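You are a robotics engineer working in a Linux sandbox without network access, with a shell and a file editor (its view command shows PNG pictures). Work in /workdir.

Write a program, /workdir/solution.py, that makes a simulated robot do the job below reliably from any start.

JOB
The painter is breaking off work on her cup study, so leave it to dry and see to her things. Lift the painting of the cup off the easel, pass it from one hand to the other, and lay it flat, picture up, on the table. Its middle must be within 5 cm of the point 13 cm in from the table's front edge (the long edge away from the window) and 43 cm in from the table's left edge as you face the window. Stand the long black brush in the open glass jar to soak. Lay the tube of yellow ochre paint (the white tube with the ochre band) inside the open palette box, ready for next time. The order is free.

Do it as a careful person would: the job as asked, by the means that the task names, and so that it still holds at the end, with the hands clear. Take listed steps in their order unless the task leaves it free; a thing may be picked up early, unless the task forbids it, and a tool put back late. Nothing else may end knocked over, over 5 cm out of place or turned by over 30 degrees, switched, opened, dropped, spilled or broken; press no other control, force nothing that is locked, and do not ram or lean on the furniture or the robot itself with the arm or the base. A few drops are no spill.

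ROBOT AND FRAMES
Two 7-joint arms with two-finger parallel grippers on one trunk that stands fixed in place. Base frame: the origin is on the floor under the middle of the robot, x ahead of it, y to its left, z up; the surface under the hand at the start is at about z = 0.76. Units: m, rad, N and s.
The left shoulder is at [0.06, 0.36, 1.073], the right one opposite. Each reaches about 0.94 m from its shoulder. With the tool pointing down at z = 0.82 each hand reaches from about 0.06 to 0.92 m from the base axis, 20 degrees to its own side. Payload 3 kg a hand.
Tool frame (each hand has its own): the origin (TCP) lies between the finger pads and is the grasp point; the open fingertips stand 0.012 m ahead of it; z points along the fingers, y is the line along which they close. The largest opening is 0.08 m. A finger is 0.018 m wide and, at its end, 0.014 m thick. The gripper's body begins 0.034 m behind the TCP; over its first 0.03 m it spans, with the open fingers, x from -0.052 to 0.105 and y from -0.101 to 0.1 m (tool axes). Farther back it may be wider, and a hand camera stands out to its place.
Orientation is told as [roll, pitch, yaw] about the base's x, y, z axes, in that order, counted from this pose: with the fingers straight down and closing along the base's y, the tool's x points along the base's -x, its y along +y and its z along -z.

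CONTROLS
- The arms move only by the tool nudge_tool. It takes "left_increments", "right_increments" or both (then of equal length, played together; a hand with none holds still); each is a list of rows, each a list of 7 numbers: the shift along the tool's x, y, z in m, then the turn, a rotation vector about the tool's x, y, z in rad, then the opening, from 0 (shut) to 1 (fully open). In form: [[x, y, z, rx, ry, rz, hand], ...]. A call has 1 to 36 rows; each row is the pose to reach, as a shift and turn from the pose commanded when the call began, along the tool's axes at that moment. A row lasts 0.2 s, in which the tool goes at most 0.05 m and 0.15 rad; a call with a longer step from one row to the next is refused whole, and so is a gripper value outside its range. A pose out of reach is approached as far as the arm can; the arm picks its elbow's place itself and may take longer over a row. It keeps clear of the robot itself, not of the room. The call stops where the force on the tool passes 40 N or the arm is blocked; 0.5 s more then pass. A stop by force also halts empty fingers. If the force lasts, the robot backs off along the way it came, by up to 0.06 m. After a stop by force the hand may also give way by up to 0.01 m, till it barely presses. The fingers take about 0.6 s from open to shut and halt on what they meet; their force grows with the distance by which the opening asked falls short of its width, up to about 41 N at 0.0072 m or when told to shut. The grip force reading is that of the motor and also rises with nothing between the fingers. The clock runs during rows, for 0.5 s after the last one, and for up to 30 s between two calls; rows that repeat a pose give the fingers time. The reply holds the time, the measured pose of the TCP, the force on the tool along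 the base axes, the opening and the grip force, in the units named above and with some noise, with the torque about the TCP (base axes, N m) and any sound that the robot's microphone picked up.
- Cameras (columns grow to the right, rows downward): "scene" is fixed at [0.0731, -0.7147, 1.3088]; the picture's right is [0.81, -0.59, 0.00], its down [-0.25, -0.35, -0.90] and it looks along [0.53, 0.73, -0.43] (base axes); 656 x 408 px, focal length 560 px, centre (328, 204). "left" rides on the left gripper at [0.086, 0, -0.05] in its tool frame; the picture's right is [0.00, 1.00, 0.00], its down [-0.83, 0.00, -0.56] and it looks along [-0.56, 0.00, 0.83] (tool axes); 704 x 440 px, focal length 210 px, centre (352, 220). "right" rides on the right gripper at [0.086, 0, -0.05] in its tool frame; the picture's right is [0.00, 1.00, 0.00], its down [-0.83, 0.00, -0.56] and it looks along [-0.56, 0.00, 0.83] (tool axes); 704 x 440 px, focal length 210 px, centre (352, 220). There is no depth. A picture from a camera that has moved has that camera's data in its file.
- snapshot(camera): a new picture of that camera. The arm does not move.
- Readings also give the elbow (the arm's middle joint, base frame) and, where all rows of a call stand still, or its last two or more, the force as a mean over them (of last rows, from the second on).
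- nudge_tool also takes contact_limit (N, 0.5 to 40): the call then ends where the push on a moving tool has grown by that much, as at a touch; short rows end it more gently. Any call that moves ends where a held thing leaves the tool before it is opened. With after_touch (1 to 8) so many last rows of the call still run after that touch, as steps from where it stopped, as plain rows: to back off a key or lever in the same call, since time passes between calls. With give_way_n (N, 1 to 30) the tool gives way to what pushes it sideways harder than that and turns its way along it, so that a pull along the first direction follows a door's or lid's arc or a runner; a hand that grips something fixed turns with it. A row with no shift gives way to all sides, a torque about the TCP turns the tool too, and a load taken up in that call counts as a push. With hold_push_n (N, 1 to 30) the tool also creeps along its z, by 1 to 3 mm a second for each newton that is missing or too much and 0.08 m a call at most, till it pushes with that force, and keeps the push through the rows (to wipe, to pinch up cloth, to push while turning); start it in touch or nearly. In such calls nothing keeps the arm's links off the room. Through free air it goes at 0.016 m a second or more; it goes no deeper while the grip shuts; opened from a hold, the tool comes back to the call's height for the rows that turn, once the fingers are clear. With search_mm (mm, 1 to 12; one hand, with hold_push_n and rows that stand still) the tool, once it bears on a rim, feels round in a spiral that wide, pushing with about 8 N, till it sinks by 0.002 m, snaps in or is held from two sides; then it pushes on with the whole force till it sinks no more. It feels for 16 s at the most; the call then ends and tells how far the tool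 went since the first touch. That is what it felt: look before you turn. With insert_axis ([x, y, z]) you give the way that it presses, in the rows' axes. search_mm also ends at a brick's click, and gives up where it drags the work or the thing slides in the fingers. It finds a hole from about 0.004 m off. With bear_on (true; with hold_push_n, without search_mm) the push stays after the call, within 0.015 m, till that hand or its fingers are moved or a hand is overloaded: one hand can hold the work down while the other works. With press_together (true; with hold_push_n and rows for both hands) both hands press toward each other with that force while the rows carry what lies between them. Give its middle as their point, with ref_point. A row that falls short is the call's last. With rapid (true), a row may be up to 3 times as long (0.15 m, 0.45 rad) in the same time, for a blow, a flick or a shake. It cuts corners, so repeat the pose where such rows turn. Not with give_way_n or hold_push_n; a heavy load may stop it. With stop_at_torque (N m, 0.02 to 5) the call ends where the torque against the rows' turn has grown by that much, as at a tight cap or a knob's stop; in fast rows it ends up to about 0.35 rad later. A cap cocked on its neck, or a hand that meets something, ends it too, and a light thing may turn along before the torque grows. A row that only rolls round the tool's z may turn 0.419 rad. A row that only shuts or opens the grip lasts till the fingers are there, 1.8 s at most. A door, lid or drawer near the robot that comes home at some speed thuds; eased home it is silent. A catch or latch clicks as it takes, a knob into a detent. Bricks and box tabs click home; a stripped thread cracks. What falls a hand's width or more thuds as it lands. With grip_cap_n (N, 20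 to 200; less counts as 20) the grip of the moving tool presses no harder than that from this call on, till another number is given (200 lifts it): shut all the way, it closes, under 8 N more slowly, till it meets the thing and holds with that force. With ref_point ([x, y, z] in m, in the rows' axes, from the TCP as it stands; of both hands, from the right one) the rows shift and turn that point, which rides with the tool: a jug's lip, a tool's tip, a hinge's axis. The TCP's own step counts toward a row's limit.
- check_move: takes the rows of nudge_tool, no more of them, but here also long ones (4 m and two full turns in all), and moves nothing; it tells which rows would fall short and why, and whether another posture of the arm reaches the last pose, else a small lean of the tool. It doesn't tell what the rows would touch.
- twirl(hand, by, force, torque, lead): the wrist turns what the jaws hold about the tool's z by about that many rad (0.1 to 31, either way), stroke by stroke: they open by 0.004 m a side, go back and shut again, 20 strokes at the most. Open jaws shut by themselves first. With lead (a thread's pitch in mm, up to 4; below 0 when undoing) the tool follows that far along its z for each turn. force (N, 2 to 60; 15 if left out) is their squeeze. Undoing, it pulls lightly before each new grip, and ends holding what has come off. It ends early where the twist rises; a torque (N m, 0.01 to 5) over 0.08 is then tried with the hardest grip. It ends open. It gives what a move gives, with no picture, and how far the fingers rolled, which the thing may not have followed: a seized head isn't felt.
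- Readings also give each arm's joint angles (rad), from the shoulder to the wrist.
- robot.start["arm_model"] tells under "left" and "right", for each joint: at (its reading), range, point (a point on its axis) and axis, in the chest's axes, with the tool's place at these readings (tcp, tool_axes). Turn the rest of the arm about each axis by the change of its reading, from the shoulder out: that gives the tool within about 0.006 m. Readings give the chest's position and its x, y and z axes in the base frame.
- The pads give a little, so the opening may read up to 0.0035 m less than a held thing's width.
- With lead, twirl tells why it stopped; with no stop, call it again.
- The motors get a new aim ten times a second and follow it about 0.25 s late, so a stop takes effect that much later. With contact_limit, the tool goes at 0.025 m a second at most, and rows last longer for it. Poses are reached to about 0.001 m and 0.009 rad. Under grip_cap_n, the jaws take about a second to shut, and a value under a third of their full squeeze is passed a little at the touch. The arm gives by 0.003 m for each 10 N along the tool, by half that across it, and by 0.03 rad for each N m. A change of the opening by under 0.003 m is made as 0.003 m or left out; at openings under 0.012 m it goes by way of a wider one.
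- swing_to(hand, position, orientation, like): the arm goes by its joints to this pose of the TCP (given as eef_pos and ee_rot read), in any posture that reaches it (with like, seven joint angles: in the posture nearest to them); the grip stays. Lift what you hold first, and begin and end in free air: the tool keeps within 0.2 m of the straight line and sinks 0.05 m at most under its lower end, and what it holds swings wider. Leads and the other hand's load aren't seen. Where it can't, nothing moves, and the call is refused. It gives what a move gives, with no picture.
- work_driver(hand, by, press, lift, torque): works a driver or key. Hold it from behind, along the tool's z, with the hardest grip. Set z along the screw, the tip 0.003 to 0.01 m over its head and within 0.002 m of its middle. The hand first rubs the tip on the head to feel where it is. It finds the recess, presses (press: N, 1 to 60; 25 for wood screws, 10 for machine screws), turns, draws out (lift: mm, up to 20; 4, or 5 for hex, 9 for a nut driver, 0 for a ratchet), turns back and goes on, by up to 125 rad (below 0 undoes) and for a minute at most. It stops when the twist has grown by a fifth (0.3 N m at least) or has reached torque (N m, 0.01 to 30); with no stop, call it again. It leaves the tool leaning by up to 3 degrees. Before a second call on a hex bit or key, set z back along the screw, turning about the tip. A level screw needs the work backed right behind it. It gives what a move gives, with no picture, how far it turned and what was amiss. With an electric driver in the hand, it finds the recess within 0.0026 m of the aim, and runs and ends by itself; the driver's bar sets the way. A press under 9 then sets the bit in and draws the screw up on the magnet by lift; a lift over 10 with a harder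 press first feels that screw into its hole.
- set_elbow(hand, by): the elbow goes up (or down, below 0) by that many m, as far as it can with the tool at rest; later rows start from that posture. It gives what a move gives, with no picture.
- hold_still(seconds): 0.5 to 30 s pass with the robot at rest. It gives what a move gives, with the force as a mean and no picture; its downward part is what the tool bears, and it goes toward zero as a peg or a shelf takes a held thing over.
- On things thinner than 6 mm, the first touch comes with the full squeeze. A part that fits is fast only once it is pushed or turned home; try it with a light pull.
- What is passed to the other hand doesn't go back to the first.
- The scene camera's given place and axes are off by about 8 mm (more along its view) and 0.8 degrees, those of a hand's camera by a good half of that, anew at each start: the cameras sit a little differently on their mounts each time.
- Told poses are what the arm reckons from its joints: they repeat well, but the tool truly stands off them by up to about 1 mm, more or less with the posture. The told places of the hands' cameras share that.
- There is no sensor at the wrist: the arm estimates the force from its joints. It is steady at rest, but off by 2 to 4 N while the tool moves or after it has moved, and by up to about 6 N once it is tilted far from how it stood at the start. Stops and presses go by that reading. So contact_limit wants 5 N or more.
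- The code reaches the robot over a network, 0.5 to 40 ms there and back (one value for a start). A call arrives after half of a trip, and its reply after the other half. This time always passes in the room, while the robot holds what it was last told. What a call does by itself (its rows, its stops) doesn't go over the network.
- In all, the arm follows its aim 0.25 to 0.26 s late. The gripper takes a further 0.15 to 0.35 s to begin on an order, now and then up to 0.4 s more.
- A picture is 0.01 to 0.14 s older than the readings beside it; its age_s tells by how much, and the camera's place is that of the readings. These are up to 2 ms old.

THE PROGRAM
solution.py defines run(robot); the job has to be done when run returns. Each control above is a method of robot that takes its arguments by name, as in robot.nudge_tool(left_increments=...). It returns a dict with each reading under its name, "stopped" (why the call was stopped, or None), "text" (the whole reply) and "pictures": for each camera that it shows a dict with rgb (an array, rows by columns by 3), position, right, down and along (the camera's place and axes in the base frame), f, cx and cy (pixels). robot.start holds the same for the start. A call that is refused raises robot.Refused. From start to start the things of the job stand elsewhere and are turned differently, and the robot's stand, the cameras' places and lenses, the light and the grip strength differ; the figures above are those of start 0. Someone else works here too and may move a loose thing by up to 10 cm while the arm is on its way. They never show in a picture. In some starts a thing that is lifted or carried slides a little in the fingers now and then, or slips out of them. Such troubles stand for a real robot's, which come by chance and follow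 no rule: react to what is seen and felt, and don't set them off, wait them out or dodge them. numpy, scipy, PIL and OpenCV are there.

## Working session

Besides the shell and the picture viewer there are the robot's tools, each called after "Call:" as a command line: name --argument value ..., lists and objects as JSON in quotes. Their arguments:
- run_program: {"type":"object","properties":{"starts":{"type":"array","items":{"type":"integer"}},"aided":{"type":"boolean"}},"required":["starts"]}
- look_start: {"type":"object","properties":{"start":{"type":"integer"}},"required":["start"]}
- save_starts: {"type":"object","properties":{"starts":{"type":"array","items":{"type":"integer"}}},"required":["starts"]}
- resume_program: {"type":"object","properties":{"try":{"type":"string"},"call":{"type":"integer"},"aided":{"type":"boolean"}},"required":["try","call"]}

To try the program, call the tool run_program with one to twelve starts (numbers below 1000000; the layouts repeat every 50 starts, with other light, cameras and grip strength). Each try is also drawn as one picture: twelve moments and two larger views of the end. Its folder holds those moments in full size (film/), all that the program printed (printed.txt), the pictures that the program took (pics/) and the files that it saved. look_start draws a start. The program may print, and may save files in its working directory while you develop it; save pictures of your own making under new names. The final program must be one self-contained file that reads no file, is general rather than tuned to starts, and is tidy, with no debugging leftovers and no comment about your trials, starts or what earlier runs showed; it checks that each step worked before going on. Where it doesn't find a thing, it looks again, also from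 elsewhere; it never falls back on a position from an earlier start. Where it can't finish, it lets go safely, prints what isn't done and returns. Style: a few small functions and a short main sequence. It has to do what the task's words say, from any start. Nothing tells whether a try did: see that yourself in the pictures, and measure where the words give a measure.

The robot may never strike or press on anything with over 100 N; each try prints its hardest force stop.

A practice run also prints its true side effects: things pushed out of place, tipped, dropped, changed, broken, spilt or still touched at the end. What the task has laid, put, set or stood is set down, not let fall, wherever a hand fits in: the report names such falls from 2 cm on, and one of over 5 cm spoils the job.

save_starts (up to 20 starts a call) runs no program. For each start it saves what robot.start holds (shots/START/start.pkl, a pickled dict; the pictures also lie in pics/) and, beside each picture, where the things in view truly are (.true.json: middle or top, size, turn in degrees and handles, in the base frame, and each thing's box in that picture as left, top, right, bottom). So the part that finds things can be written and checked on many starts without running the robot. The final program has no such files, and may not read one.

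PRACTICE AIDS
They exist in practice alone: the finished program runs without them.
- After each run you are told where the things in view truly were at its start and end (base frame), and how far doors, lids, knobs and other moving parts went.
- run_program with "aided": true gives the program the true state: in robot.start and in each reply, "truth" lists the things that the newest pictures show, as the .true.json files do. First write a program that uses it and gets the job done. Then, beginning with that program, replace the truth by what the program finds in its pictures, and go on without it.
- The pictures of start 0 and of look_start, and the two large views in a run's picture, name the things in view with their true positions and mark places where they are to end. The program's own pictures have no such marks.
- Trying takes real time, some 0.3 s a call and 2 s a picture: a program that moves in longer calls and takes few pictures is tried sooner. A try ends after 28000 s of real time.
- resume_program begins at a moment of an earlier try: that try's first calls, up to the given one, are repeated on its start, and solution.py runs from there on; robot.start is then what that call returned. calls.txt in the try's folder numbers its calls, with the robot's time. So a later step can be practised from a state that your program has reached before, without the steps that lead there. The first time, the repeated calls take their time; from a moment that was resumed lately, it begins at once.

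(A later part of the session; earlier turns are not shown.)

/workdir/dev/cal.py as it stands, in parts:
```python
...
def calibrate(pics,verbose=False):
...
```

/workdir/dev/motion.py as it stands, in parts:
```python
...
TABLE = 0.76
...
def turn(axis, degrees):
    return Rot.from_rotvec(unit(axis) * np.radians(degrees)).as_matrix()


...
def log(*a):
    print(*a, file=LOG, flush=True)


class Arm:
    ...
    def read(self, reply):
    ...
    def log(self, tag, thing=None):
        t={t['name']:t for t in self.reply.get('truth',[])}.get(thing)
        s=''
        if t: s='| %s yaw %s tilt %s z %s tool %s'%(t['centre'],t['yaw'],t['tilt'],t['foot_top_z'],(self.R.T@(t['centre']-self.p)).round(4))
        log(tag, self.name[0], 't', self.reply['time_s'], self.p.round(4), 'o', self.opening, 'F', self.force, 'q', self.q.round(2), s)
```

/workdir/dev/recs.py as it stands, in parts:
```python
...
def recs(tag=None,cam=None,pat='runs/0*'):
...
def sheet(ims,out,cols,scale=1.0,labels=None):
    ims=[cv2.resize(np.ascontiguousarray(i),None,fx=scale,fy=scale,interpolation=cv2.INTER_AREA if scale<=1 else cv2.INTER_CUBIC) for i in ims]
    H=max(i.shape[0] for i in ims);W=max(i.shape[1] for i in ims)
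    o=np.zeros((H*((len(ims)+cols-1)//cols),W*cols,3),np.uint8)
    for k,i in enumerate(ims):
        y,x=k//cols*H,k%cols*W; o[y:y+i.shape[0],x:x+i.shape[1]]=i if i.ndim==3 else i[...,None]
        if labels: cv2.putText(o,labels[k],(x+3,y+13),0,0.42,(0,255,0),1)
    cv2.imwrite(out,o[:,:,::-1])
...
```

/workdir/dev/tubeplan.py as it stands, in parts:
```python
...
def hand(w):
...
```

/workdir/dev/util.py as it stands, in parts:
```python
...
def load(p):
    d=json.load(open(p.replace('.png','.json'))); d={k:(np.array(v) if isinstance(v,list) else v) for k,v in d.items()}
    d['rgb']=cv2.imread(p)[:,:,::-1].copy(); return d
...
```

View /workdir/view/a.png

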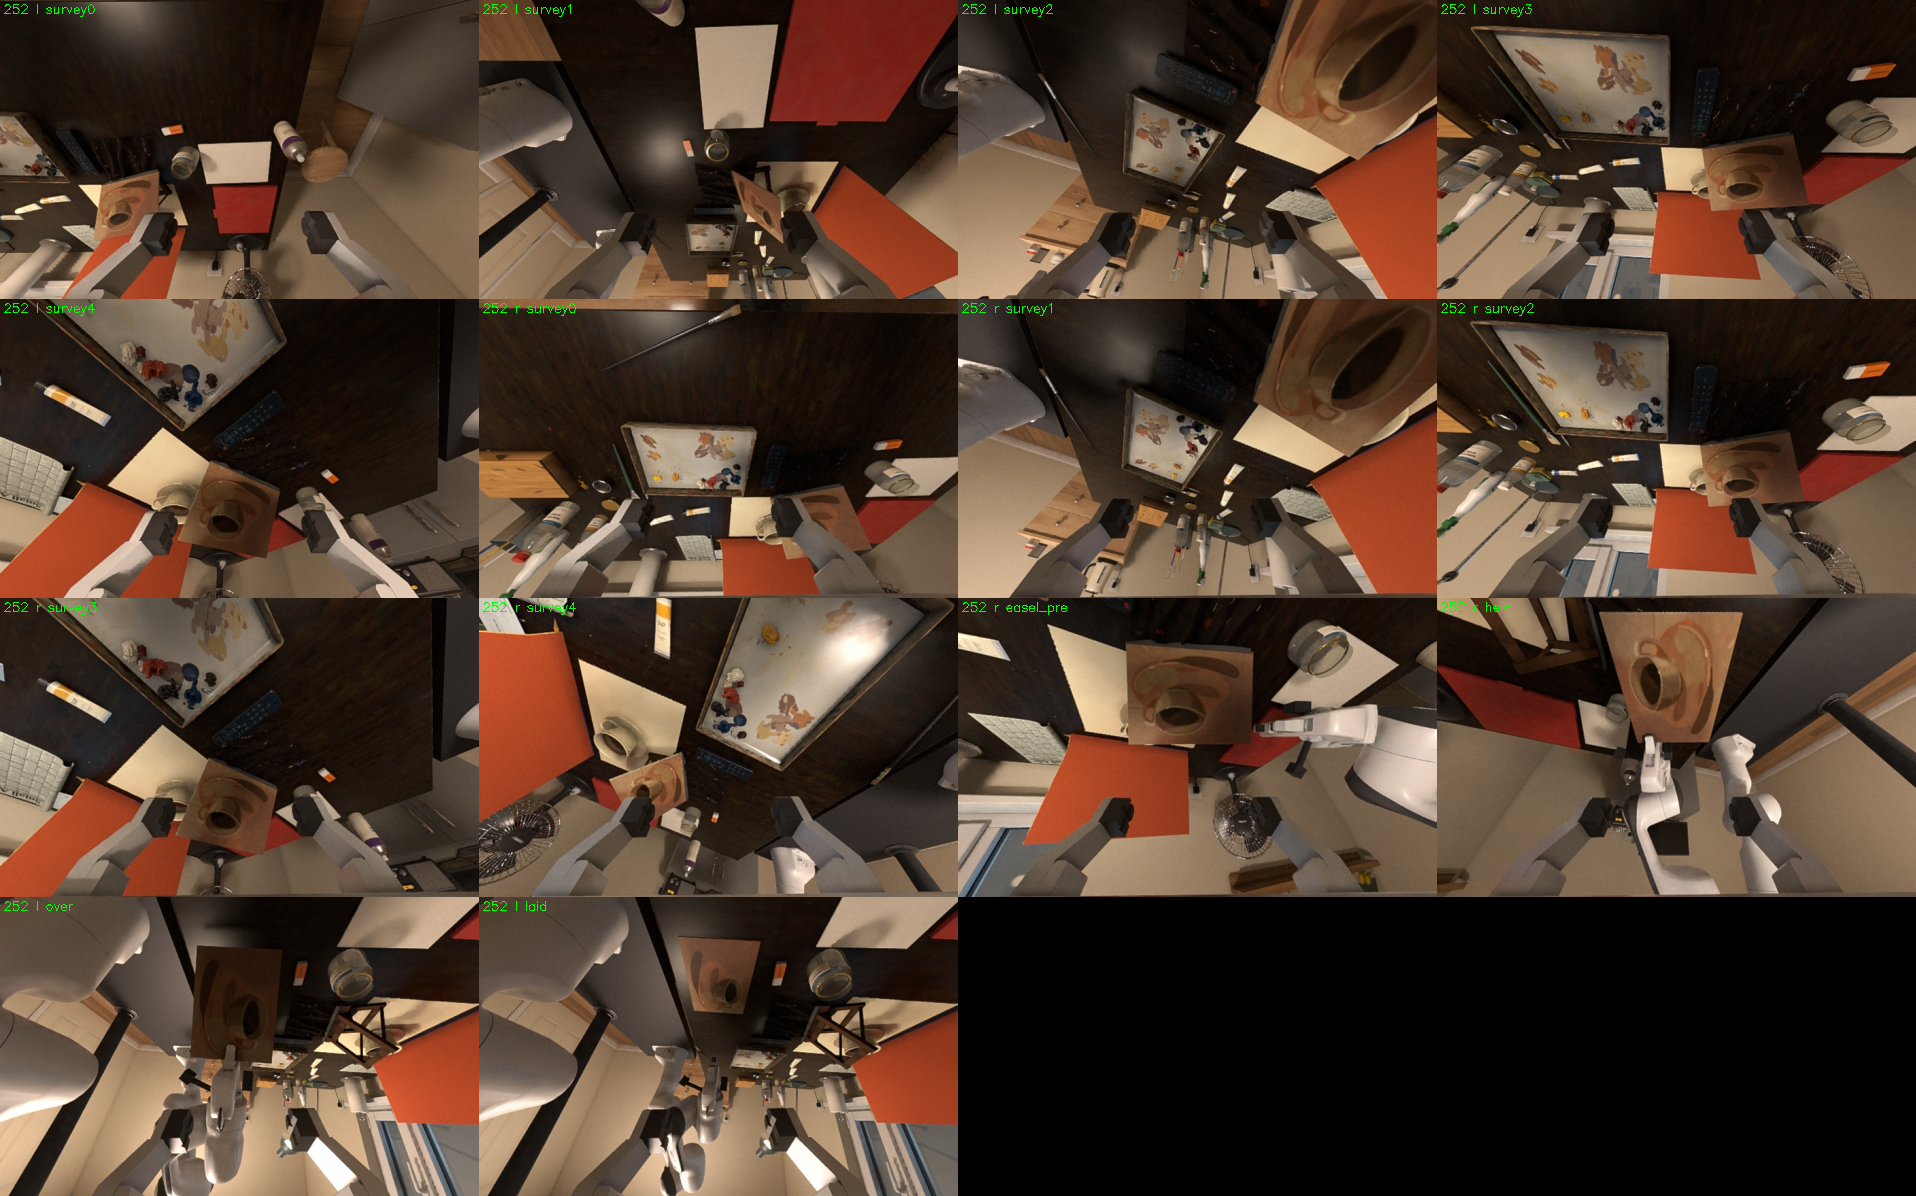

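View /workdir/start0/pics/000_scene.png

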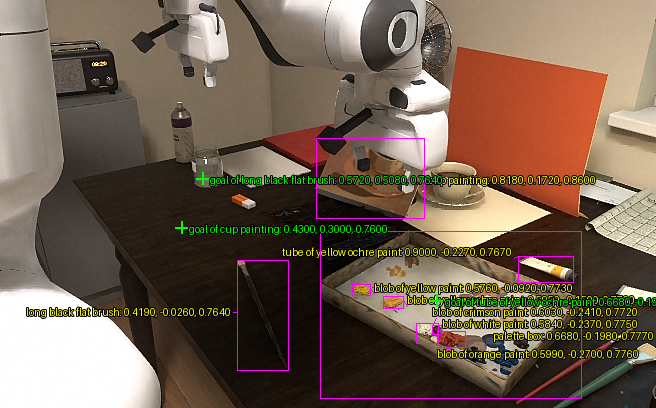

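```bash
cd /workdir && python dev/recs.py 016_start322 survey0,survey1,brush_hover,relaid,jar_top,jar_before,jar_above,jar_in,jar_done,tube,tube_hover,tube_done 4 0.68 && cat runs/016_start322/calls.txt | tail -3; python - <<'E'
import sys; sys.path.insert(0,'dev')
from recs import *
r=recs('tube_done',pat='runs/016_start322')[0]
for k,v in r['all'].items(): print(k,{a:b for a,b in v.items() if a not in('name','box')})
print(r['pic'].keys())
E
```

```text
189 259.8 s nudge_tool
190 260.9 s hold_still
191 260.9 s snapshot
cup painting {'centre': [0.328, 0.202, 0.762], 'size': [0.24, 0.18, 0.004], 'yaw': -90.0, 'tilt': 0, 'foot_top_z': [0.76, 0.764]}
table front edge {'top': [0.33, -0.2, 0.76], 'size': [1.44, 0.22], 'yaw': -90.0}
long black flat brush {'centre': [0.604, 0.243, 0.897], 'size': [0.305, 0.011, 0.009], 'yaw': 123.0, 'tilt': 61, 'foot_top_z': [0.762, 1.033]}
wash jar {'top': [0.58, 0.28, 0.764], 'size': [0.049, 0.049], 'yaw': -90.0}
tube of yellow ochre paint {'centre': [0.493, -0.352, 0.777], 'size': [0.024, 0.035, 0.104], 'yaw': -90.0, 'tilt': 83, 'foot_top_z': [0.758, 0.795]}
palette {'top': [0.528, -0.324, 0.764], 'size': [0.325, 0.24], 'yaw': -89.0}
varnish spray button {'centre': [0.485, 0.585, 0.917], 'handles': [[0.485, 0.585, 0.923]], 'moves': 'slides', 'axis': [0.0, 0.0, -1.0], 'now': -0.0, 'shut_open': [0.0, 0.003]}
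can of picture varnish {'centre': [0.485, 0.585, 0.834], 'size': [0.052, 0.052, 0.148], 'yaw': -90.0, 'tilt': 0, 'foot_top_z': [0.76, 0.908]}
brush wash jar {'centre': [0.58, 0.28, 0.806], 'size': [0.072, 0.072, 0.093], 'yaw': -90.0, 'tilt': 0, 'foot_top_z': [0.76, 0.853]}
eraser {'centre': [0.485, 0.25, 0.766], 'size': [0.062, 0.022, 0.012], 'yaw': -80.0, 'tilt': 0, 'foot_top_z': [0.76, 0.772]}
steel oil dipper {'centre': [0.635, -0.625, 0.773], 'size': [0.055, 0.054, 0.026], 'yaw': -90.0, 'tilt': 0, 'foot_top_z': [0.76, 0.786]}
blob of yellow paint {'centre': [0.601, -0.444, 0.773], 'moves': 'slides', 'axis': [0.0, 0.0, -1.0], 'now': -0.0, 'shut_open': [0.0, 0.002]}
blank canvas panel {'centre': [0.625, 0.44, 0.762], 'size': [0.24, 0.18, 0.004], 'yaw': -88.0, 'tilt': 0, 'foot_top_z': [0.76, 0.764]}
wide green brush {'centre': [0.611, -0.544, 0.767], 'size': [0.26, 0.027, 0.013], 'yaw': -3.0, 'tilt': 1, 'foot_top_z': [0.758, 0.775]}
red round brush {'centre': [0.623, -0.504, 0.763], 'size': [0.27, 0.009, 0.007], 'yaw': -2.0, 'tilt': 1, 'foot_top_z': [0.758, 0.769]}
tube box lid {'centre': [0.584, -0.85, 0.805], 'handles': [[0.502, -0.85, 0.805]], 'moves': 'turns', 'axis': [0.0, 1.0, 0.0], 'pivot': [0.662, -0.85, 0.8], 'now': -0.0, 'shut_open': [0.0, 105.0]}
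remote back key {'centre': [0.605, -0.059, 0.78], 'handles': [[0.605, -0.059, 0.782]], 'moves': 'slides', 'axis': [0.0, 0.0, -1.0], 'now': -0.0, 'shut_open': [0.0, 0.001]}
remote volume up key {'centre': [0.594, -0.06, 0.78], 'handles': [[0.594, -0.06, 0.782]], 'moves': 'slides', 'axis': [0.0, 0.0, -1.0], 'now': -0.0, 'shut_open': [0.0, 0.001]}
remote left key {'centre': [0.619, -0.062, 0.78], 'handles': [[0.619, -0.062, 0.782]], 'moves': 'slides', 'axis': [0.0, 0.0, -1.0], 'now': -0.0, 'shut_open': [0.0, 0.001]}
remote down key {'centre': [0.607, -0.073, 0.78], 'handles': [[0.607, -0.074, 0.782]], 'moves': 'slides', 'axis': [0.0, 0.0, -1.0], 'now': -0.0, 'shut_open': [0.0, 0.001]}
remote volume down key {'centre': [0.585, -0.06, 0.78], 'handles': [[0.585, -0.06, 0.782]], 'moves': 'slides', 'axis': [0.0, 0.0, -1.0], 'now': -0.0, 'shut_open': [0.0, 0.001]}
remote info key {'centre': [0.597, -0.074, 0.78], 'handles': [[0.597, -0.074, 0.782]], 'moves': 'slides', 'axis': [0.0, 0.0, -1.0], 'now': -0.0, 'shut_open': [0.0, 0.001]}
remote round blue key {'centre': [0.618, -0.073, 0.78], 'handles': [[0.618, -0.074, 0.782]], 'moves': 'slides', 'axis': [0.0, 0.0, -1.0], 'now': -0.0, 'shut_open': [0.0, 0.001]}
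remote up key {'centre': [0.628, -0.073, 0.78], 'handles': [[0.628, -0.074, 0.782]], 'moves': 'slides', 'axis': [0.0, 0.0, -1.0], 'now': -0.0, 'shut_open': [0.0, 0.001]}
remote pause key {'centre': [0.584, -0.074, 0.78], 'handles': [[0.584, -0.074, 0.782]], 'moves': 'slides', 'axis': [0.0, 0.0, -1.0], 'now': -0.0, 'shut_open': [0.0, 0.001]}
remote right key {'centre': [0.619, -0.085, 0.78], 'handles': [[0.619, -0.085, 0.782]], 'moves': 'slides', 'axis': [0.0, 0.0, -1.0], 'now': -0.0, 'shut_open': [0.0, 0.001]}
remote number nine key {'centre': [0.52, -0.084, 0.78], 'handles': [[0.52, -0.084, 0.782]], 'moves': 'slides', 'axis': [0.0, 0.0, -1.0], 'now': -0.0, 'shut_open': [0.0, 0.001]}
remote number zero key {'centre': [0.505, -0.071, 0.78], 'handles': [[0.505, -0.071, 0.782]], 'moves': 'slides', 'axis': [0.0, 0.0, -1.0], 'now': -0.0, 'shut_open': [0.0, 0.001]}
remote number eight key {'centre': [0.52, -0.071, 0.78], 'handles': [[0.52, -0.071, 0.782]], 'moves': 'slides', 'axis': [0.0, 0.0, -1.0], 'now': -0.0, 'shut_open': [0.0, 0.001]}
remote number six key {'centre': [0.535, -0.084, 0.78], 'handles': [[0.535, -0.084, 0.782]], 'moves': 'slides', 'axis': [0.0, 0.0, -1.0], 'now': -0.0, 'shut_open': [0.0, 0.001]}
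remote number seven key {'centre': [0.52, -0.058, 0.78], 'handles': [[0.52, -0.058, 0.782]], 'moves': 'slides', 'axis': [0.0, 0.0, -1.0], 'now': -0.0, 'shut_open': [0.0, 0.001]}
remote number five key {'centre': [0.535, -0.071, 0.78], 'handles': [[0.535, -0.071, 0.782]], 'moves': 'slides', 'axis': [0.0, 0.0, -1.0], 'now': -0.0, 'shut_open': [0.0, 0.001]}
remote number three key {'centre': [0.55, -0.084, 0.78], 'handles': [[0.55, -0.084, 0.782]], 'moves': 'slides', 'axis': [0.0, 0.0, -1.0], 'now': -0.0, 'shut_open': [0.0, 0.001]}
remote number four key {'centre': [0.535, -0.058, 0.78], 'handles': [[0.535, -0.058, 0.782]], 'moves': 'slides', 'axis': [0.0, 0.0, -1.0], 'now': -0.0, 'shut_open': [0.0, 0.001]}
remote number two key {'centre': [0.55, -0.071, 0.78], 'handles': [[0.55, -0.071, 0.782]], 'moves': 'slides', 'axis': [0.0, 0.0, -1.0], 'now': -0.0, 'shut_open': [0.0, 0.001]}
remote number one key {'centre': [0.55, -0.058, 0.78], 'handles': [[0.55, -0.058, 0.782]], 'moves': 'slides', 'axis': [0.0, 0.0, -1.0], 'now': -0.0, 'shut_open': [0.0, 0.001]}
remote channel down key {'centre': [0.585, -0.085, 0.78], 'handles': [[0.585, -0.085, 0.782]], 'moves': 'slides', 'axis': [0.0, 0.0, -1.0], 'now': -0.0, 'shut_open': [0.0, 0.001]}
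remote channel up key {'centre': [0.594, -0.085, 0.78], 'handles': [[0.594, -0.085, 0.782]], 'moves': 'slides', 'axis': [0.0, 0.0, -1.0], 'now': -0.0, 'shut_open': [0.0, 0.001]}
blob of brown paint {'centre': [0.537, -0.188, 0.773], 'moves': 'slides', 'axis': [0.0, 0.0, -1.0], 'now': -0.0, 'shut_open': [0.0, 0.002]}
palette box {'centre': [0.528, -0.324, 0.777], 'size': [0.335, 0.25, 0.035], 'yaw': -89.0, 'tilt': 0, 'foot_top_z': [0.76, 0.795]}
blob of blue paint {'centre': [0.587, -0.187, 0.774], 'moves': 'slides', 'axis': [0.0, 0.0, -1.0], 'now': -0.0, 'shut_open': [0.0, 0.002]}
remote list key {'centre': [0.637, -0.063, 0.78], 'handles': [[0.637, -0.063, 0.782]], 'moves': 'slides', 'axis': [0.0, 0.0, -1.0], 'now': -0.0, 'shut_open': [0.0, 0.001]}
blob of orange paint {'centre': [0.608, -0.265, 0.776], 'moves': 'slides', 'axis': [0.0, 0.0, -1.0], 'now': -0.0, 'shut_open': [0.0, 0.002]}
blob of white paint {'centre': [0.617, -0.299, 0.775], 'moves': 'slides', 'axis': [0.0, 0.0, -1.0], 'now': -0.0, 'shut_open': [0.0, 0.002]}
blob of crimson paint {'centre': [0.599, -0.293, 0.772], 'moves': 'slides', 'axis': [0.0, 0.0, -1.0], 'now': -0.0, 'shut_open': [0.0, 0.002]}
blob of violet paint {'centre': [0.617, -0.222, 0.774], 'moves': 'slides', 'axis': [0.0, 0.0, -1.0], 'now': -0.0, 'shut_open': [0.0, 0.002]}
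blob of yellow ochre paint {'centre': [0.592, -0.384, 0.773], 'moves': 'slides', 'axis': [0.0, 0.0, -1.0], 'now': -0.0, 'shut_open': [0.0, 0.002]}
table easel {'centre': [0.724, 0.075, 0.842], 'size': [0.239, 0.142, 0.163], 'yaw': -74.0, 'tilt': 0, 'foot_top_z': [0.76, 0.924]}
black paint rag {'centre': [0.592, 0.057, 0.766], 'corners': [[0.695, -0.055, 0.761], [0.655, 0.145, 0.77], [0.497, 0.184, 0.761], [0.53, -0.051, 0.762]], 'top_z': 0.788, 'own_corners': [[0.497, 0.184, 0.761], [0.53, -0.051, 0.762], [0.695, -0.055, 0.761], [0.655, 0.145, 0.77]], 'lies_open': 0.71}
remote red power key {'centre': [0.646, -0.058, 0.78], 'handles': [[0.646, -0.059, 0.782]], 'moves': 'slides', 'axis': [0.0, 0.0, -1.0], 'now': -0.0, 'shut_open': [0.0, 0.001]}
sheet of cream drawing paper {'centre': [0.87, 0.0, 0.76], 'corners': [[1.015, -0.188, 0.76], [1.015, 0.189, 0.76], [0.724, 0.189, 0.76], [0.725, -0.188, 0.76]], 'top_z': 0.761, 'own_corners': [[0.724, 0.189, 0.76], [0.725, -0.188, 0.76], [1.015, -0.188, 0.76], [1.015, 0.189, 0.76]], 'lies_open': 1.0}
television remote {'centre': [0.569, -0.071, 0.77], 'size': [0.044, 0.178, 0.02], 'yaw': -90.0, 'tilt': 0, 'foot_top_z': [0.76, 0.78]}
white coffee cup {'centre': [0.89, -0.013, 0.798], 'size': [0.122, 0.102, 0.066], 'yaw': -90.0, 'tilt': 0, 'foot_top_z': [0.765, 0.832]}
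white saucer {'centre': [0.89, -0.003, 0.77], 'size': [0.154, 0.154, 0.02], 'yaw': -90.0, 'tilt': 0, 'foot_top_z': [0.76, 0.78]}
belly of the yellow ochre paint tube {'centre': [0.493, -0.356, 0.782], 'handles': [[0.493, -0.359, 0.785]], 'moves': 'turns', 'axis': [1.0, 0.0, 0.0], 'pivot': [0.493, -0.305, 0.771], 'now': 0.0, 'shut_open': [0.0, 4.0]}
cap of the yellow ochre paint tube {'centre': [0.493, -0.403, 0.783], 'size': [0.016, 0.016, 0.012], 'yaw': -90.0, 'tilt': 83, 'foot_top_z': [0.774, 0.791]}
belly of the white paint tube {'centre': [0.86, -0.49, 0.773], 'handles': [[0.861, -0.493, 0.776]], 'moves': 'turns', 'axis': [0.98, 0.21, 0.0], 'pivot': [0.85, -0.44, 0.761], 'now': 0.0, 'shut_open': [0.0, 4.0]}
tube of white paint {'centre': [0.86, -0.486, 0.767], 'size': [0.024, 0.035, 0.104], 'yaw': -78.0, 'tilt': 83, 'foot_top_z': [0.749, 0.785]}
dict_keys(['position', 'right', 'down', 'along', 'f', 'cx', 'cy', 'age_s', 'rgb'])
```

View /workdir/view/a.png

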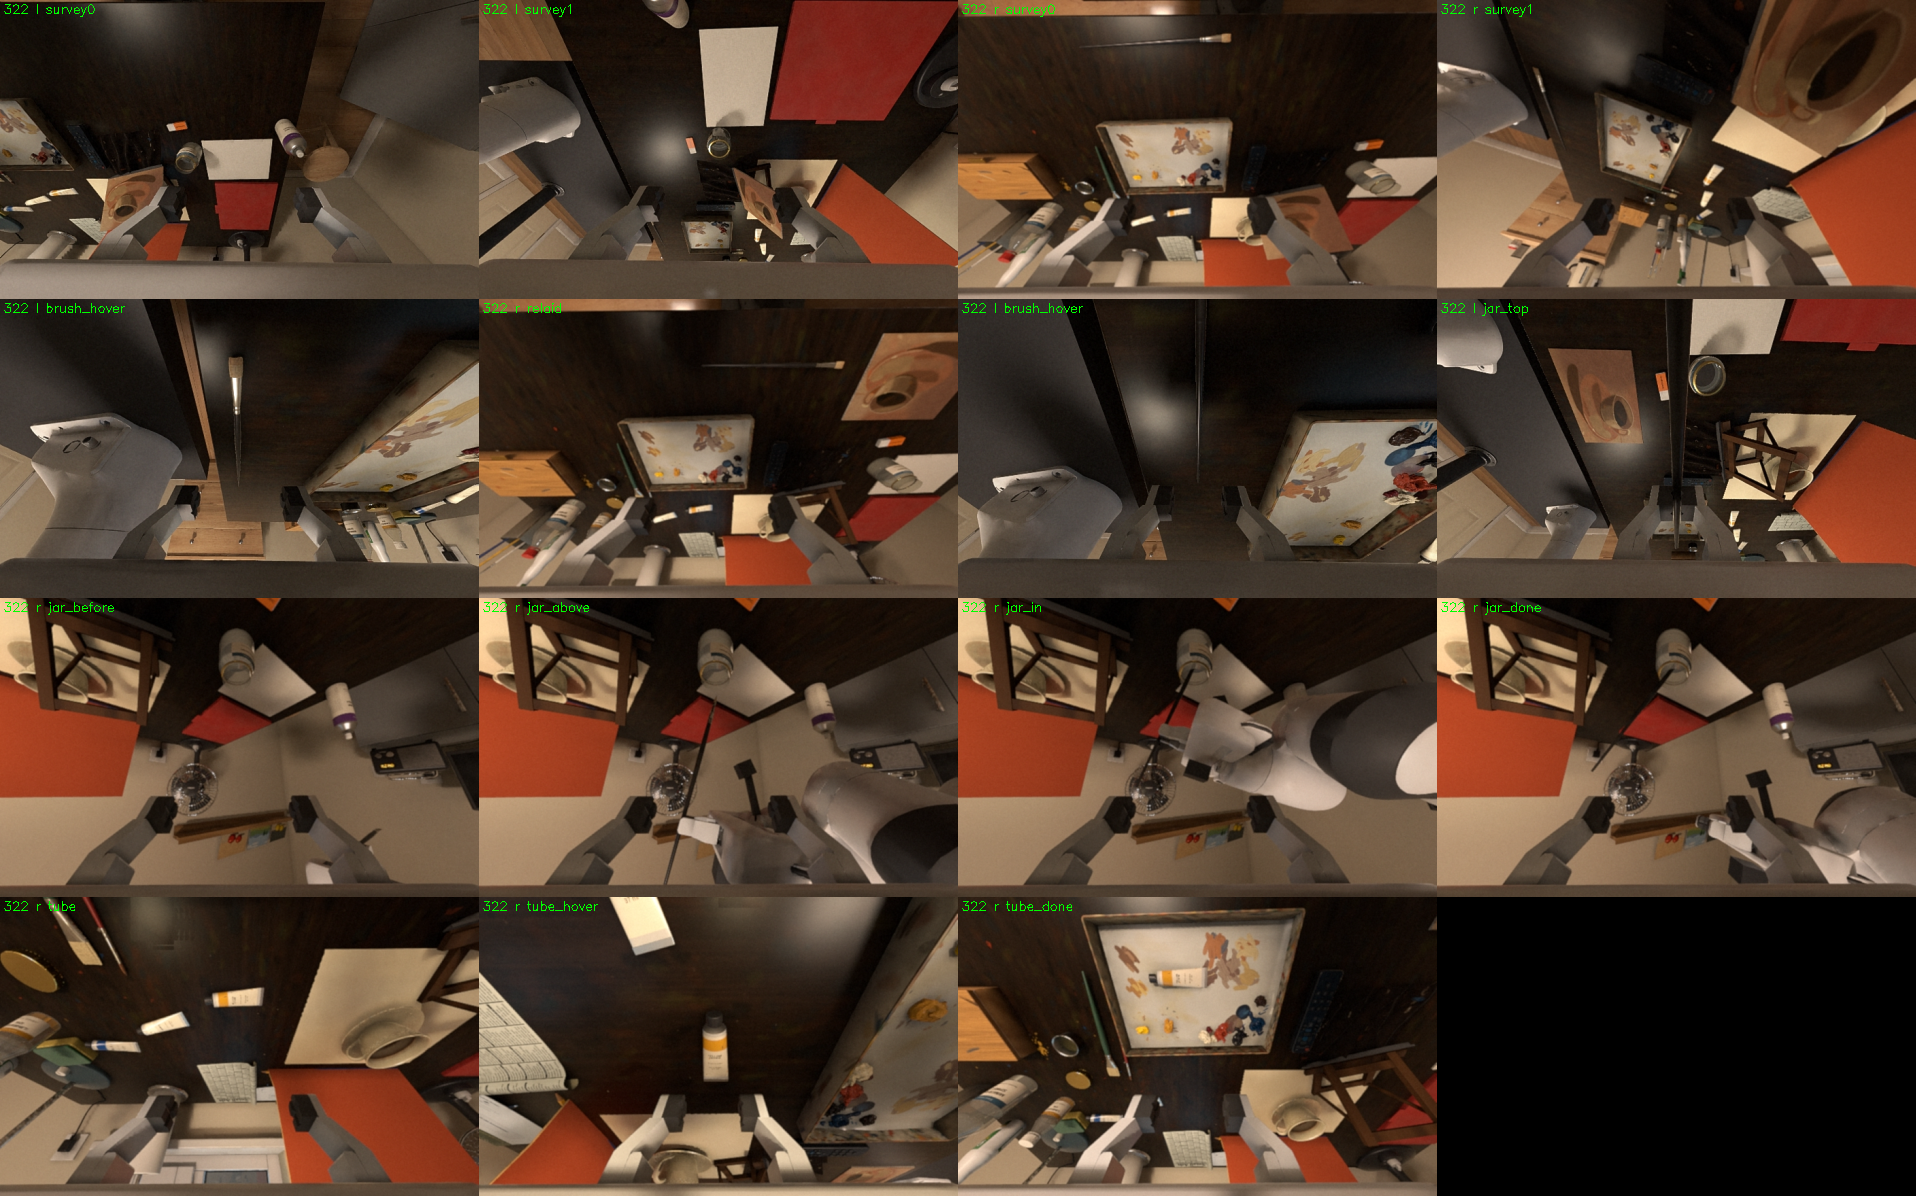

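```bash
cd /workdir && cat > /tmp/t.py <<'E'
import sys; sys.path.insert(0,'/workdir/dev')
from cal import *
for run in sorted({r['run'] for r in recs('survey0',pat='runs/016*')}):
    for cam,tags in(('left','survey2,survey3,survey4'),('right','survey1,survey2,survey3')):
        rs=recs(tags,cam,'runs/'+run); t=time.time()
        print(run,cam,'f %.0f'%rs[0]['pic']['f'],end=' '); calibrate([r['pic'] for r in rs],True)
        rs=recs('survey0,survey1,survey2,survey3,survey4',cam,'runs/'+run); print('      all',end=' '); calibrate([r['pic'] for r in rs],True)
    print(time.time()-t)
E
python /tmp/t.py
```

```text
016_start252 left f 210 [90, 46, 142] med 3.05->0.38 [-1.46 -8.33 12.88  3.17 10.87  4.92] sd [1.26 1.79 2.74 1.43 5.12 5.04]
      all [13, 3, 3, 1, 1, 90, 46, 142] med 3.11->0.41 [-0.94 -8.14 12.69  3.25  8.72  6.79] sd [0.58 1.34 2.04 1.35 1.63 1.21]
016_start252 right f 210 [63, 33, 106] med 4.92->0.47 [ 2.3  -0.54  3.5   4.32 13.2  -2.94] sd [1.08 1.81 2.87 1.48 4.42 4.54]
      all [74, 130, 35, 71, 63, 33, 60, 106, 86, 87] med 5.59->0.37 [ 2.02 -0.35  4.44  4.7  12.33  1.45] sd [0.39 0.37 0.35 0.85 0.91 0.56]
2.2221598625183105
016_start322 left f 210 [108, 37, 117] med 3.02->0.45 [-0.03  4.42 -3.35  1.61 -5.56 -9.68] sd [0.99 1.82 2.95 1.28 4.18 4.45]
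      all [19, 5, 5, 1, 108, 37, 117] med 3.02->0.49 [ 0.27  4.15 -2.09  1.8  -6.73 -8.71] sd [0.4  1.29 2.06 1.13 1.05 0.99]
016_start322 right f 210 [35, 20, 82] med 3.90->0.56 [ 4.18 -3.32  4.65  2.53 -0.08  4.57] sd [1.51 1.99 3.43 1.82 5.57 5.1 ]
      all [46, 77, 28, 53, 35, 20, 37, 82, 56, 53] med 3.60->0.46 [ 4.69 -1.26  0.78  3.83 -1.54  5.27] sd [0.5  0.45 0.47 1.13 1.14 0.68]
2.3283309936523438
016_start388 left f 210 [76, 51, 135] med 3.36->0.45 [  0.3    1.   -11.09   2.92 -10.24  -0.94] sd [1.64 1.76 3.01 1.66 5.85 5.2 ]
      all [15, 4, 6, 76, 51, 135] med 3.66->0.49 [-0.67 -0.59 -8.65  2.47 -5.51 -7.14] sd [0.73 1.27 1.93 1.72 1.84 1.02]
016_start388 right f 210 [59, 25, 120] med 4.02->0.44 [ 4.29 -4.66 -1.64 -5.93  1.44 -1.45] sd [1.01 1.59 2.75 1.56 4.21 4.5 ]
      all [46, 62, 27, 34, 59, 25, 36, 120, 56, 98] med 4.51->0.39 [ 2.54 -5.22 -2.37 -6.21  8.95 -8.91] sd [0.35 0.48 0.46 1.17 0.82 0.58]
1.972219705581665
016_start447 left f 210 [91, 92, 166] med 2.44->0.41 [ 2.75 -2.07  0.75  1.3   4.15 -9.35] sd [1.11 1.21 2.   1.31 4.61 4.66]
      all [15, 5, 5, 1, 2, 1, 91, 92, 166] med 2.47->0.45 [  3.09  -1.79  -0.45   1.02   3.84 -10.73] sd [0.46 0.78 1.35 1.27 1.18 0.77]
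016_start447 right f 210 [84, 42, 84] med 0.82->0.42 [-4.2   0.36  2.39  8.63 12.75  1.83] sd [1.42 1.21 2.09 1.59 5.32 5.07]
      all [49, 62, 25, 29, 84, 42, 37, 84, 54, 109] med 1.07->0.38 [-4.08 -0.34  4.13  7.87 12.67  0.93] sd [0.46 0.49 0.44 1.22 1.06 0.66]
2.213308095932007
016_start510 left f 210 [132, 129, 166] med 2.20->0.35 [ 4.16  5.51 -5.54  4.51 -2.67 -2.88] sd [0.94 1.05 1.7  1.04 3.92 4.27]
      all [14, 11, 6, 4, 132, 129, 166] med 2.40->0.39 [ 3.43  4.73 -4.27  4.11  0.31 -6.03] sd [0.39 0.67 1.21 0.96 0.96 0.66]
016_start510 right f 210 [74, 53, 61] med 2.06->0.42 [-3.12  6.25 -7.19 -1.16 -0.57  5.6 ] sd [1.43 1.41 2.21 1.6  5.71 6.05]
      all [19, 39, 23, 15, 74, 53, 35, 61, 46, 99] med 1.73->0.60 [-3.94  4.03 -6.91  0.44  4.05  0.95] sd [0.59 0.62 0.61 1.32 1.28 0.69]
2.248175621032715
016_start564 left f 210 [129, 112, 172] med 2.81->0.37 [-5.81 -0.04  5.55 -2.71  5.99  2.44] sd [0.94 1.21 2.23 1.3  4.15 4.52]
      all [19, 2, 3, 1, 129, 112, 172] med 2.76->0.39 [-6.41 -0.66  6.8  -2.74  8.41  0.31] sd [0.39 0.77 1.45 1.29 1.07 0.97]
016_start564 right f 210 [73, 48, 75] med 6.49->0.42 [ 4.13  0.43  1.92 -3.05  5.9   3.87] sd [1.24 1.43 2.45 1.57 4.88 4.98]
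      all [22, 43, 14, 9, 73, 48, 39, 75, 32, 109] med 6.52->0.45 [ 4.87  1.28  1.38 -3.95  3.64  4.03] sd [0.51 0.54 0.58 1.22 1.18 0.76]
1.8798339366912842
```

```bash
cd /workdir && cat > dev/sight0.py <<'E'


class View:
    """A hand camera's picture; seat is how far the camera sits off its told place (shift, turn)."""

    def __init__(self, picture, seat=np.zeros(6)):
        self.picture = picture
        self.f, self.centre = picture["f"], np.array([picture["cx"], picture["cy"]])
        self.tone = np.log(picture["rgb"].astype(np.float32) + 6)
        self.reseat(seat)

    def reseat(self, seat):
        told = np.c_[self.picture["right"], self.picture["down"], self.picture["along"]]
        self.eye = self.picture["position"] + told @ seat[:3]
        self.axes = told @ Rot.from_rotvec(seat[3:]).as_matrix()

    def pixels(self, points):
        d = (points - self.eye) @ self.axes
        return self.centre + self.f * d[..., :2] / np.maximum(d[..., 2:], 1e-3)

    def rays(self, pixels):
        return np.c_[(pixels - self.centre) / self.f, np.ones(len(pixels))] @ self.axes.T

    def sample(self, points):
        """Log colours at a 2-D array of points; NaN outside the picture's part that the fingers leave free."""
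        px = (self.pixels(points) - 0.5).astype(np.float32)
        return cv2.remap(self.tone[:FREE_ROWS], px, None, cv2.INTER_LINEAR, borderValue=(np.nan,) * 3)


def grid(xs, ys, z):
    return np.stack(np.broadcast_arrays(xs[:, None], ys, z), -1)


def features(view):
    """Keypoints of the table top as seen from above: their places, pixels and descriptors."""
    plan = grid(np.arange(0.15, 1.1, 0.0012), np.arange(-0.7, 0.8, 0.0012), TABLE + 0.01)
    grey = 16 * np.exp(view.sample(plan).mean(-1) / 2)
    mask = np.isfinite(grey) & (np.linalg.norm(plan - view.eye, axis=-1) < 0.62)
    keys, marks = cv2.SIFT_create(contrastThreshold=0.015).detectAndCompute(
        np.nan_to_num(grey).clip(0, 255).astype(np.uint8), cv2.erode(mask.astype(np.uint8), np.ones((15, 15))))
    places = plan[0, 0] + 0.0012 * np.array([[k.pt[1], k.pt[0], 0] for k in keys])
    return places, view.pixels(places), marks


def calibrate(views):
    """Finds the cameras' seats at which the rays to matching keypoints meet. views: a list for each hand."""
    every, pairs = sum(views, []), []
    for (a, A), (b, B) in itertools.combinations(zip(every, map(features, every)), 2):
        found = [(m.queryIdx, m.trainIdx) for m, n in cv2.BFMatcher().knnMatch(A[2], B[2], k=2)
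                 if m.distance < 0.8 * n.distance and np.linalg.norm(A[0][m.queryIdx] - B[0][m.trainIdx]) < 0.05]
        if found and np.linalg.norm(a.eye - b.eye) > 0.05:
            i, j = np.array(found).T
            pairs.append((a, A[1][i], b, B[1][j]))
    usual = np.repeat([0.005, 0.008], 3)

    def gaps(x):
        for group, seat in zip(views, x.reshape(-1, 6) * usual):
            for view in group:
                view.reseat(seat)
        across = [(np.cross(a.rays(i), b.rays(j)), b.eye - a.eye) for a, i, b, j in pairs]
        return np.concatenate([n @ base / np.linalg.norm(n, axis=1) / 0.001 for n, base in across] + [x / 2])

    x = least_squares(gaps, np.zeros(6 * len(views)), loss="soft_l1").x
    fit = least_squares(gaps, x, loss="cauchy")
    gaps(fit.x)
    calibrate.sd = np.sqrt(np.diag(np.linalg.inv(fit.jac.T @ fit.jac))).reshape(-1, 6) * usual
    return fit.x.reshape(-1, 6) * usual
E
cat > dev/env.py <<'E'
import sys,os,pickle,time,itertools; sys.path.insert(0,'/workdir/dev')
from recs import *
from scipy.optimize import least_squares
from scipy import ndimage
os.chdir('/tmp')
exec(open('/workdir/dev/motion.py').read())
FREE_ROWS=290
exec(open('/workdir/dev/sight0.py').read())
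np.set_printoptions(precision=2,suppress=True,linewidth=170)
def seats(run):
    f='/workdir/runs/%s/seats.pkl'%run
    if not os.path.exists(f):
        V=[[View(r['pic']) for r in recs(None,c,'runs/'+run) if r['tag'].startswith('survey')] for c in('left','right')]
        s=calibrate(V); print(run,s.ravel()*1000,'sd',calibrate.sd.ravel()*1000); pickle.dump(dict(zip(('left','right'),s)),open(f,'wb'))
    return pickle.load(open(f,'rb'))
def V(r): return View(r['pic'],seats(r['run'])[r['cam']])
def panel(t):
    yaw=np.radians(t['yaw']); tl=np.radians(t['tilt'])
    a=np.array([np.cos(yaw),np.sin(yaw),0]); u=np.cross(Z,a)*np.cos(tl)+Z*np.sin(tl)
    return np.array(t['centre']),np.c_[a,u,np.cross(a,u)]
def show(t): return np.nan_to_num(np.exp(t)-6).clip(0,255).astype(np.uint8)
def bright(t): return (16*np.sqrt(np.nan_to_num(np.exp(t)-6).clip(0,254))).astype(np.uint8)
RUNS=sorted({r['run'] for r in recs('survey0')})
E
cat > /tmp/t.py <<'E'
exec(open('/workdir/dev/env.py').read())
ims=[];lab=[]
for run in RUNS:
    seats(run)
    for r in recs('survey3,survey2,easel_pre,easel,laid',None,'runs/'+run):
        if (r['tag'],r['cam']) not in[('survey3','left'),('survey2','right'),('easel_pre','right'),('laid','left')] or run<'016': continue
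        v=V(r); c,P=panel(r['all']['cup painting'])
        if r['tag']=='laid' and P[1,0]>0: P=P@turn(Z,180)
        G=c+grid(np.arange(.12,-.12,-.001),np.arange(-.15,.15,.001),.002)[...,[1,0,2]]@P.T
        t=v.sample(G); im=show(t); cv2.rectangle(im,(30,30),(270,210),(0,255,0),1); ims.append(im); lab.append(run[9:]+r['tag'])
        b=np.r_[t[36:42,40:260].reshape(-1,3),t[198:204,40:260].reshape(-1,3),t[40:200,36:42].reshape(-1,3),t[40:200,258:264].reshape(-1,3)]
        print(run[9:],r['tag'],'rg',np.nanpercentile(b[:,0]-b[:,1],[10,50,90]),'gb',np.nanpercentile(b[:,1]-b[:,2],[10,50,90]),'L',np.nanpercentile(b[:,1],[10,50,90]))
sheet(ims,'/workdir/view/a.png',8,.8,lab)
E
python /tmp/t.py
```

```text
014_start102 [ 0.31 -1.97  2.    1.98 -4.06  0.66  0.2  -4.55 -4.75  2.26  2.01 -8.54] sd [0.61 1.56 1.74 2.92 1.15 1.45 0.54 0.64 0.44 1.12 1.08 0.83]
014_start155 [-3.59 -0.2   0.28  3.65  2.94 -7.74  1.26  0.58  0.81 -5.24 -3.97 -0.41] sd [0.64 1.23 0.88 2.18 1.14 1.02 0.39 0.49 0.33 0.89 0.82 0.58]
014_start208 [ 1.57 -0.64 -1.22  0.87  2.39  1.48  2.11  6.12 -0.64 -4.29 -8.42 10.05] sd [1.5  2.36 1.56 4.1  2.8  2.06 0.62 1.05 0.62 1.42 1.23 1.05]
016_start252 [-0.96 -6.51 10.79  3.89  8.8   6.87  2.54 -0.78  4.51  4.65 11.35  0.82] sd [0.34 0.36 0.32 0.78 0.86 0.47 0.31 0.28 0.25 0.62 0.71 0.38]
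252 survey3 rg [0.32 0.4  0.5 ] gb [0.38 0.44 0.49] L [3.52 3.97 4.8 ]
252 survey2 rg [0.28 0.39 0.45] gb [0.34 0.41 0.48] L [3.78 4.05 4.89]
252 easel_pre rg [0.29 0.4  0.49] gb [0.34 0.41 0.48] L [3.64 4.33 4.59]
252 laid rg [0.32 0.37 0.48] gb [0.29 0.37 0.45] L [3.77 4.3  4.73]
016_start322 [-0.17  4.53 -2.86  1.72 -5.4  -9.16  4.71 -0.81  0.36  4.66 -1.55  5.14] sd [0.33 0.42 0.41 0.77 0.8  0.48 0.34 0.35 0.31 0.8  0.79 0.43]
322 survey3 rg [0.27 0.37 0.48] gb [0.35 0.43 0.49] L [3.51 4.   4.85]
322 survey2 rg [0.31 0.42 0.48] gb [0.36 0.45 0.53] L [3.69 3.98 4.83]
322 easel_pre rg [0.33 0.43 0.53] gb [0.37 0.45 0.52] L [3.64 4.34 4.59]
322 laid rg [0.28 0.33 0.46] gb [0.27 0.35 0.44] L [3.72 4.32 4.75]
016_start388 [-0.37 -1.28 -7.7   2.6  -6.3  -7.16  2.75 -5.35 -3.04 -7.85  8.25 -9.95] sd [0.39 0.44 0.39 1.1  0.98 0.65 0.35 0.38 0.31 0.87 0.83 0.53]
388 survey3 rg [0.21 0.32 0.41] gb [0.33 0.4  0.44] L [3.71 4.15 5.02]
388 survey2 rg [0.27 0.39 0.43] gb [0.36 0.45 0.54] L [3.68 3.96 4.79]
388 easel_pre rg [0.3  0.39 0.5 ] gb [0.38 0.45 0.54] L [3.44 4.1  4.38]
388 laid rg [0.22 0.27 0.4 ] gb [0.23 0.31 0.41] L [3.82 4.49 4.9 ]
016_start447 [  3.34  -1.29  -1.18   1.14   3.21 -10.77  -3.24  -0.02   4.12   9.08  10.71   0.85] sd [0.34 0.36 0.36 0.86 0.84 0.5  0.33 0.34 0.31 0.79 0.77 0.42]
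447 survey3 rg [0.3  0.36 0.44] gb [0.38 0.44 0.5 ] L [3.86 4.52 4.95]
447 survey2 rg [0.3  0.35 0.43] gb [0.35 0.41 0.46] L [3.73 4.25 4.79]
447 easel_pre rg [0.28 0.38 0.48] gb [0.36 0.43 0.49] L [3.59 4.21 4.72]
447 laid rg [0.28 0.34 0.45] gb [0.3  0.38 0.46] L [3.96 4.56 4.97]
016_start510 [ 3.53  5.16 -4.86  4.4   0.13 -5.85 -4.13  3.69 -5.76 -0.38  3.93  1.08] sd [0.32 0.33 0.42 0.71 0.77 0.52 0.35 0.39 0.42 0.81 0.79 0.47]
510 survey3 rg [0.31 0.37 0.46] gb [0.38 0.43 0.47] L [4.05 4.53 4.8 ]
510 survey2 rg [0.3  0.35 0.44] gb [0.36 0.4  0.45] L [4.08 4.44 4.77]
510 easel_pre rg [0.28 0.4  0.5 ] gb [0.38 0.46 0.53] L [3.49 4.05 4.75]
510 laid rg [0.31 0.37 0.48] gb [0.31 0.38 0.47] L [3.89 4.47 4.9 ]
016_start564 [-6.44 -1.15  7.57 -2.59  8.8  -0.4   4.33  1.55  1.9  -2.95  4.64  4.63] sd [0.3  0.37 0.43 0.93 0.79 0.6  0.35 0.4  0.37 0.88 0.82 0.51]
564 survey3 rg [0.26 0.31 0.39] gb [0.33 0.39 0.46] L [3.62 4.17 4.77]
564 survey2 rg [0.35 0.41 0.47] gb [0.36 0.43 0.46] L [3.94 4.27 4.85]
564 easel_pre rg [0.33 0.44 0.53] gb [0.37 0.44 0.5 ] L [3.5  4.08 4.66]
564 laid rg [0.23 0.28 0.39] gb [0.24 0.31 0.39] L [3.82 4.33 4.76]
```

View /workdir/view/a.png

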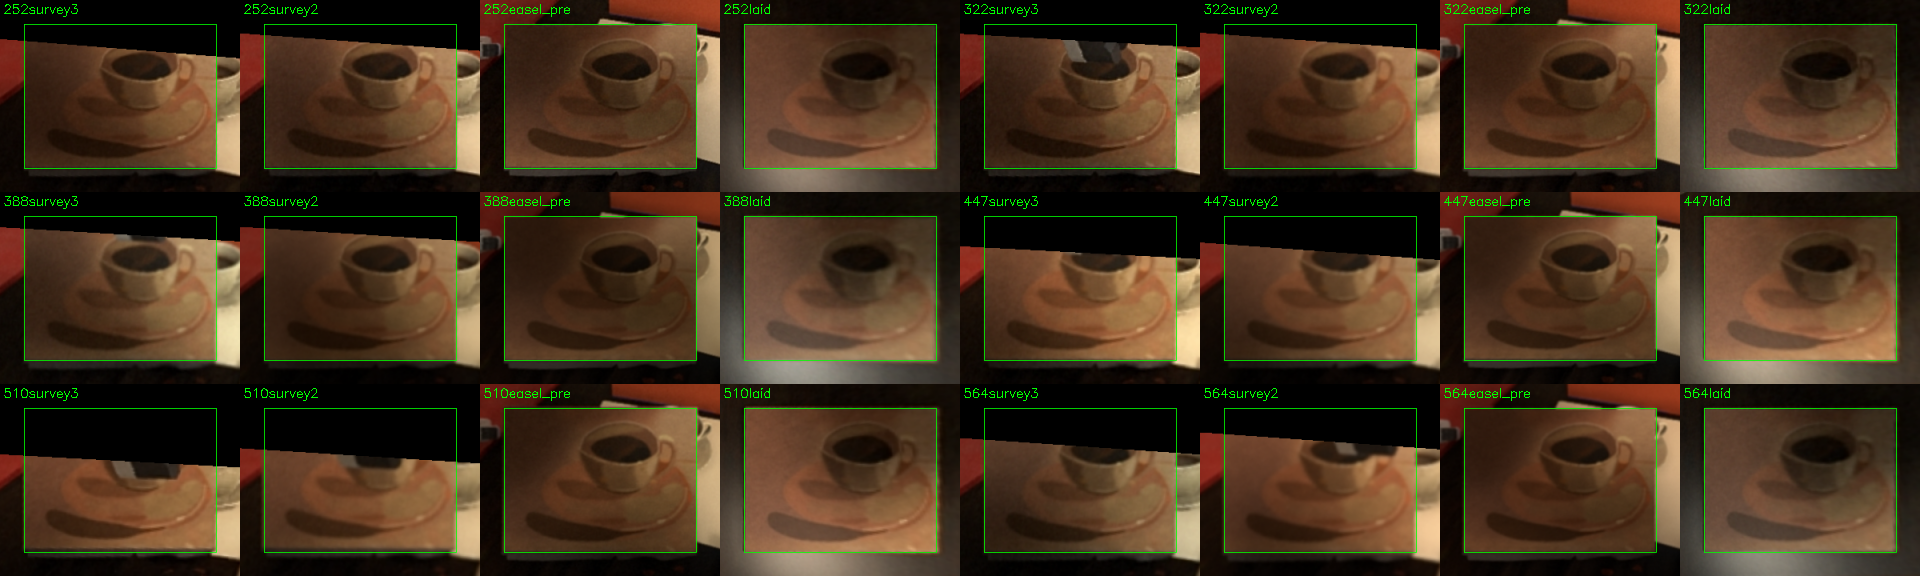

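```bash
cd /workdir
cat > /tmp/t.py <<'E'
exec(open('/workdir/dev/env.py').read())
ims=[];lab=[]
for run in ['016_start252','016_start388','016_start447','016_start510']:
    for r in recs('survey0,survey1,survey2',None,'runs/'+run):
        if (r['tag'],r['cam'])==('survey2','right'): continue
        v=V(r); e=r['all']['table front edge']['top']
        G=grid(np.arange(.7,0.05,-.004),np.arange(.9,-.6,-.004),.76)
        im=bright(v.sample(G)); 
        x=int((.7-e[0]+.13)/.004); y=int((.9-e[1]-.83)/.004)
        cv2.line(im,(0,x),(10,x),(0,255,0)); cv2.line(im,(365,x),(375,x),(0,255,0)); cv2.line(im,(y,150),(y,163),(0,255,0))
        ims.append(im); lab.append(run[9:]+r['cam'][0]+r['tag'])
sheet(ims,'/workdir/view/a.png',5,1,lab)
E
python /tmp/t.py
```

```text
(no output)
```

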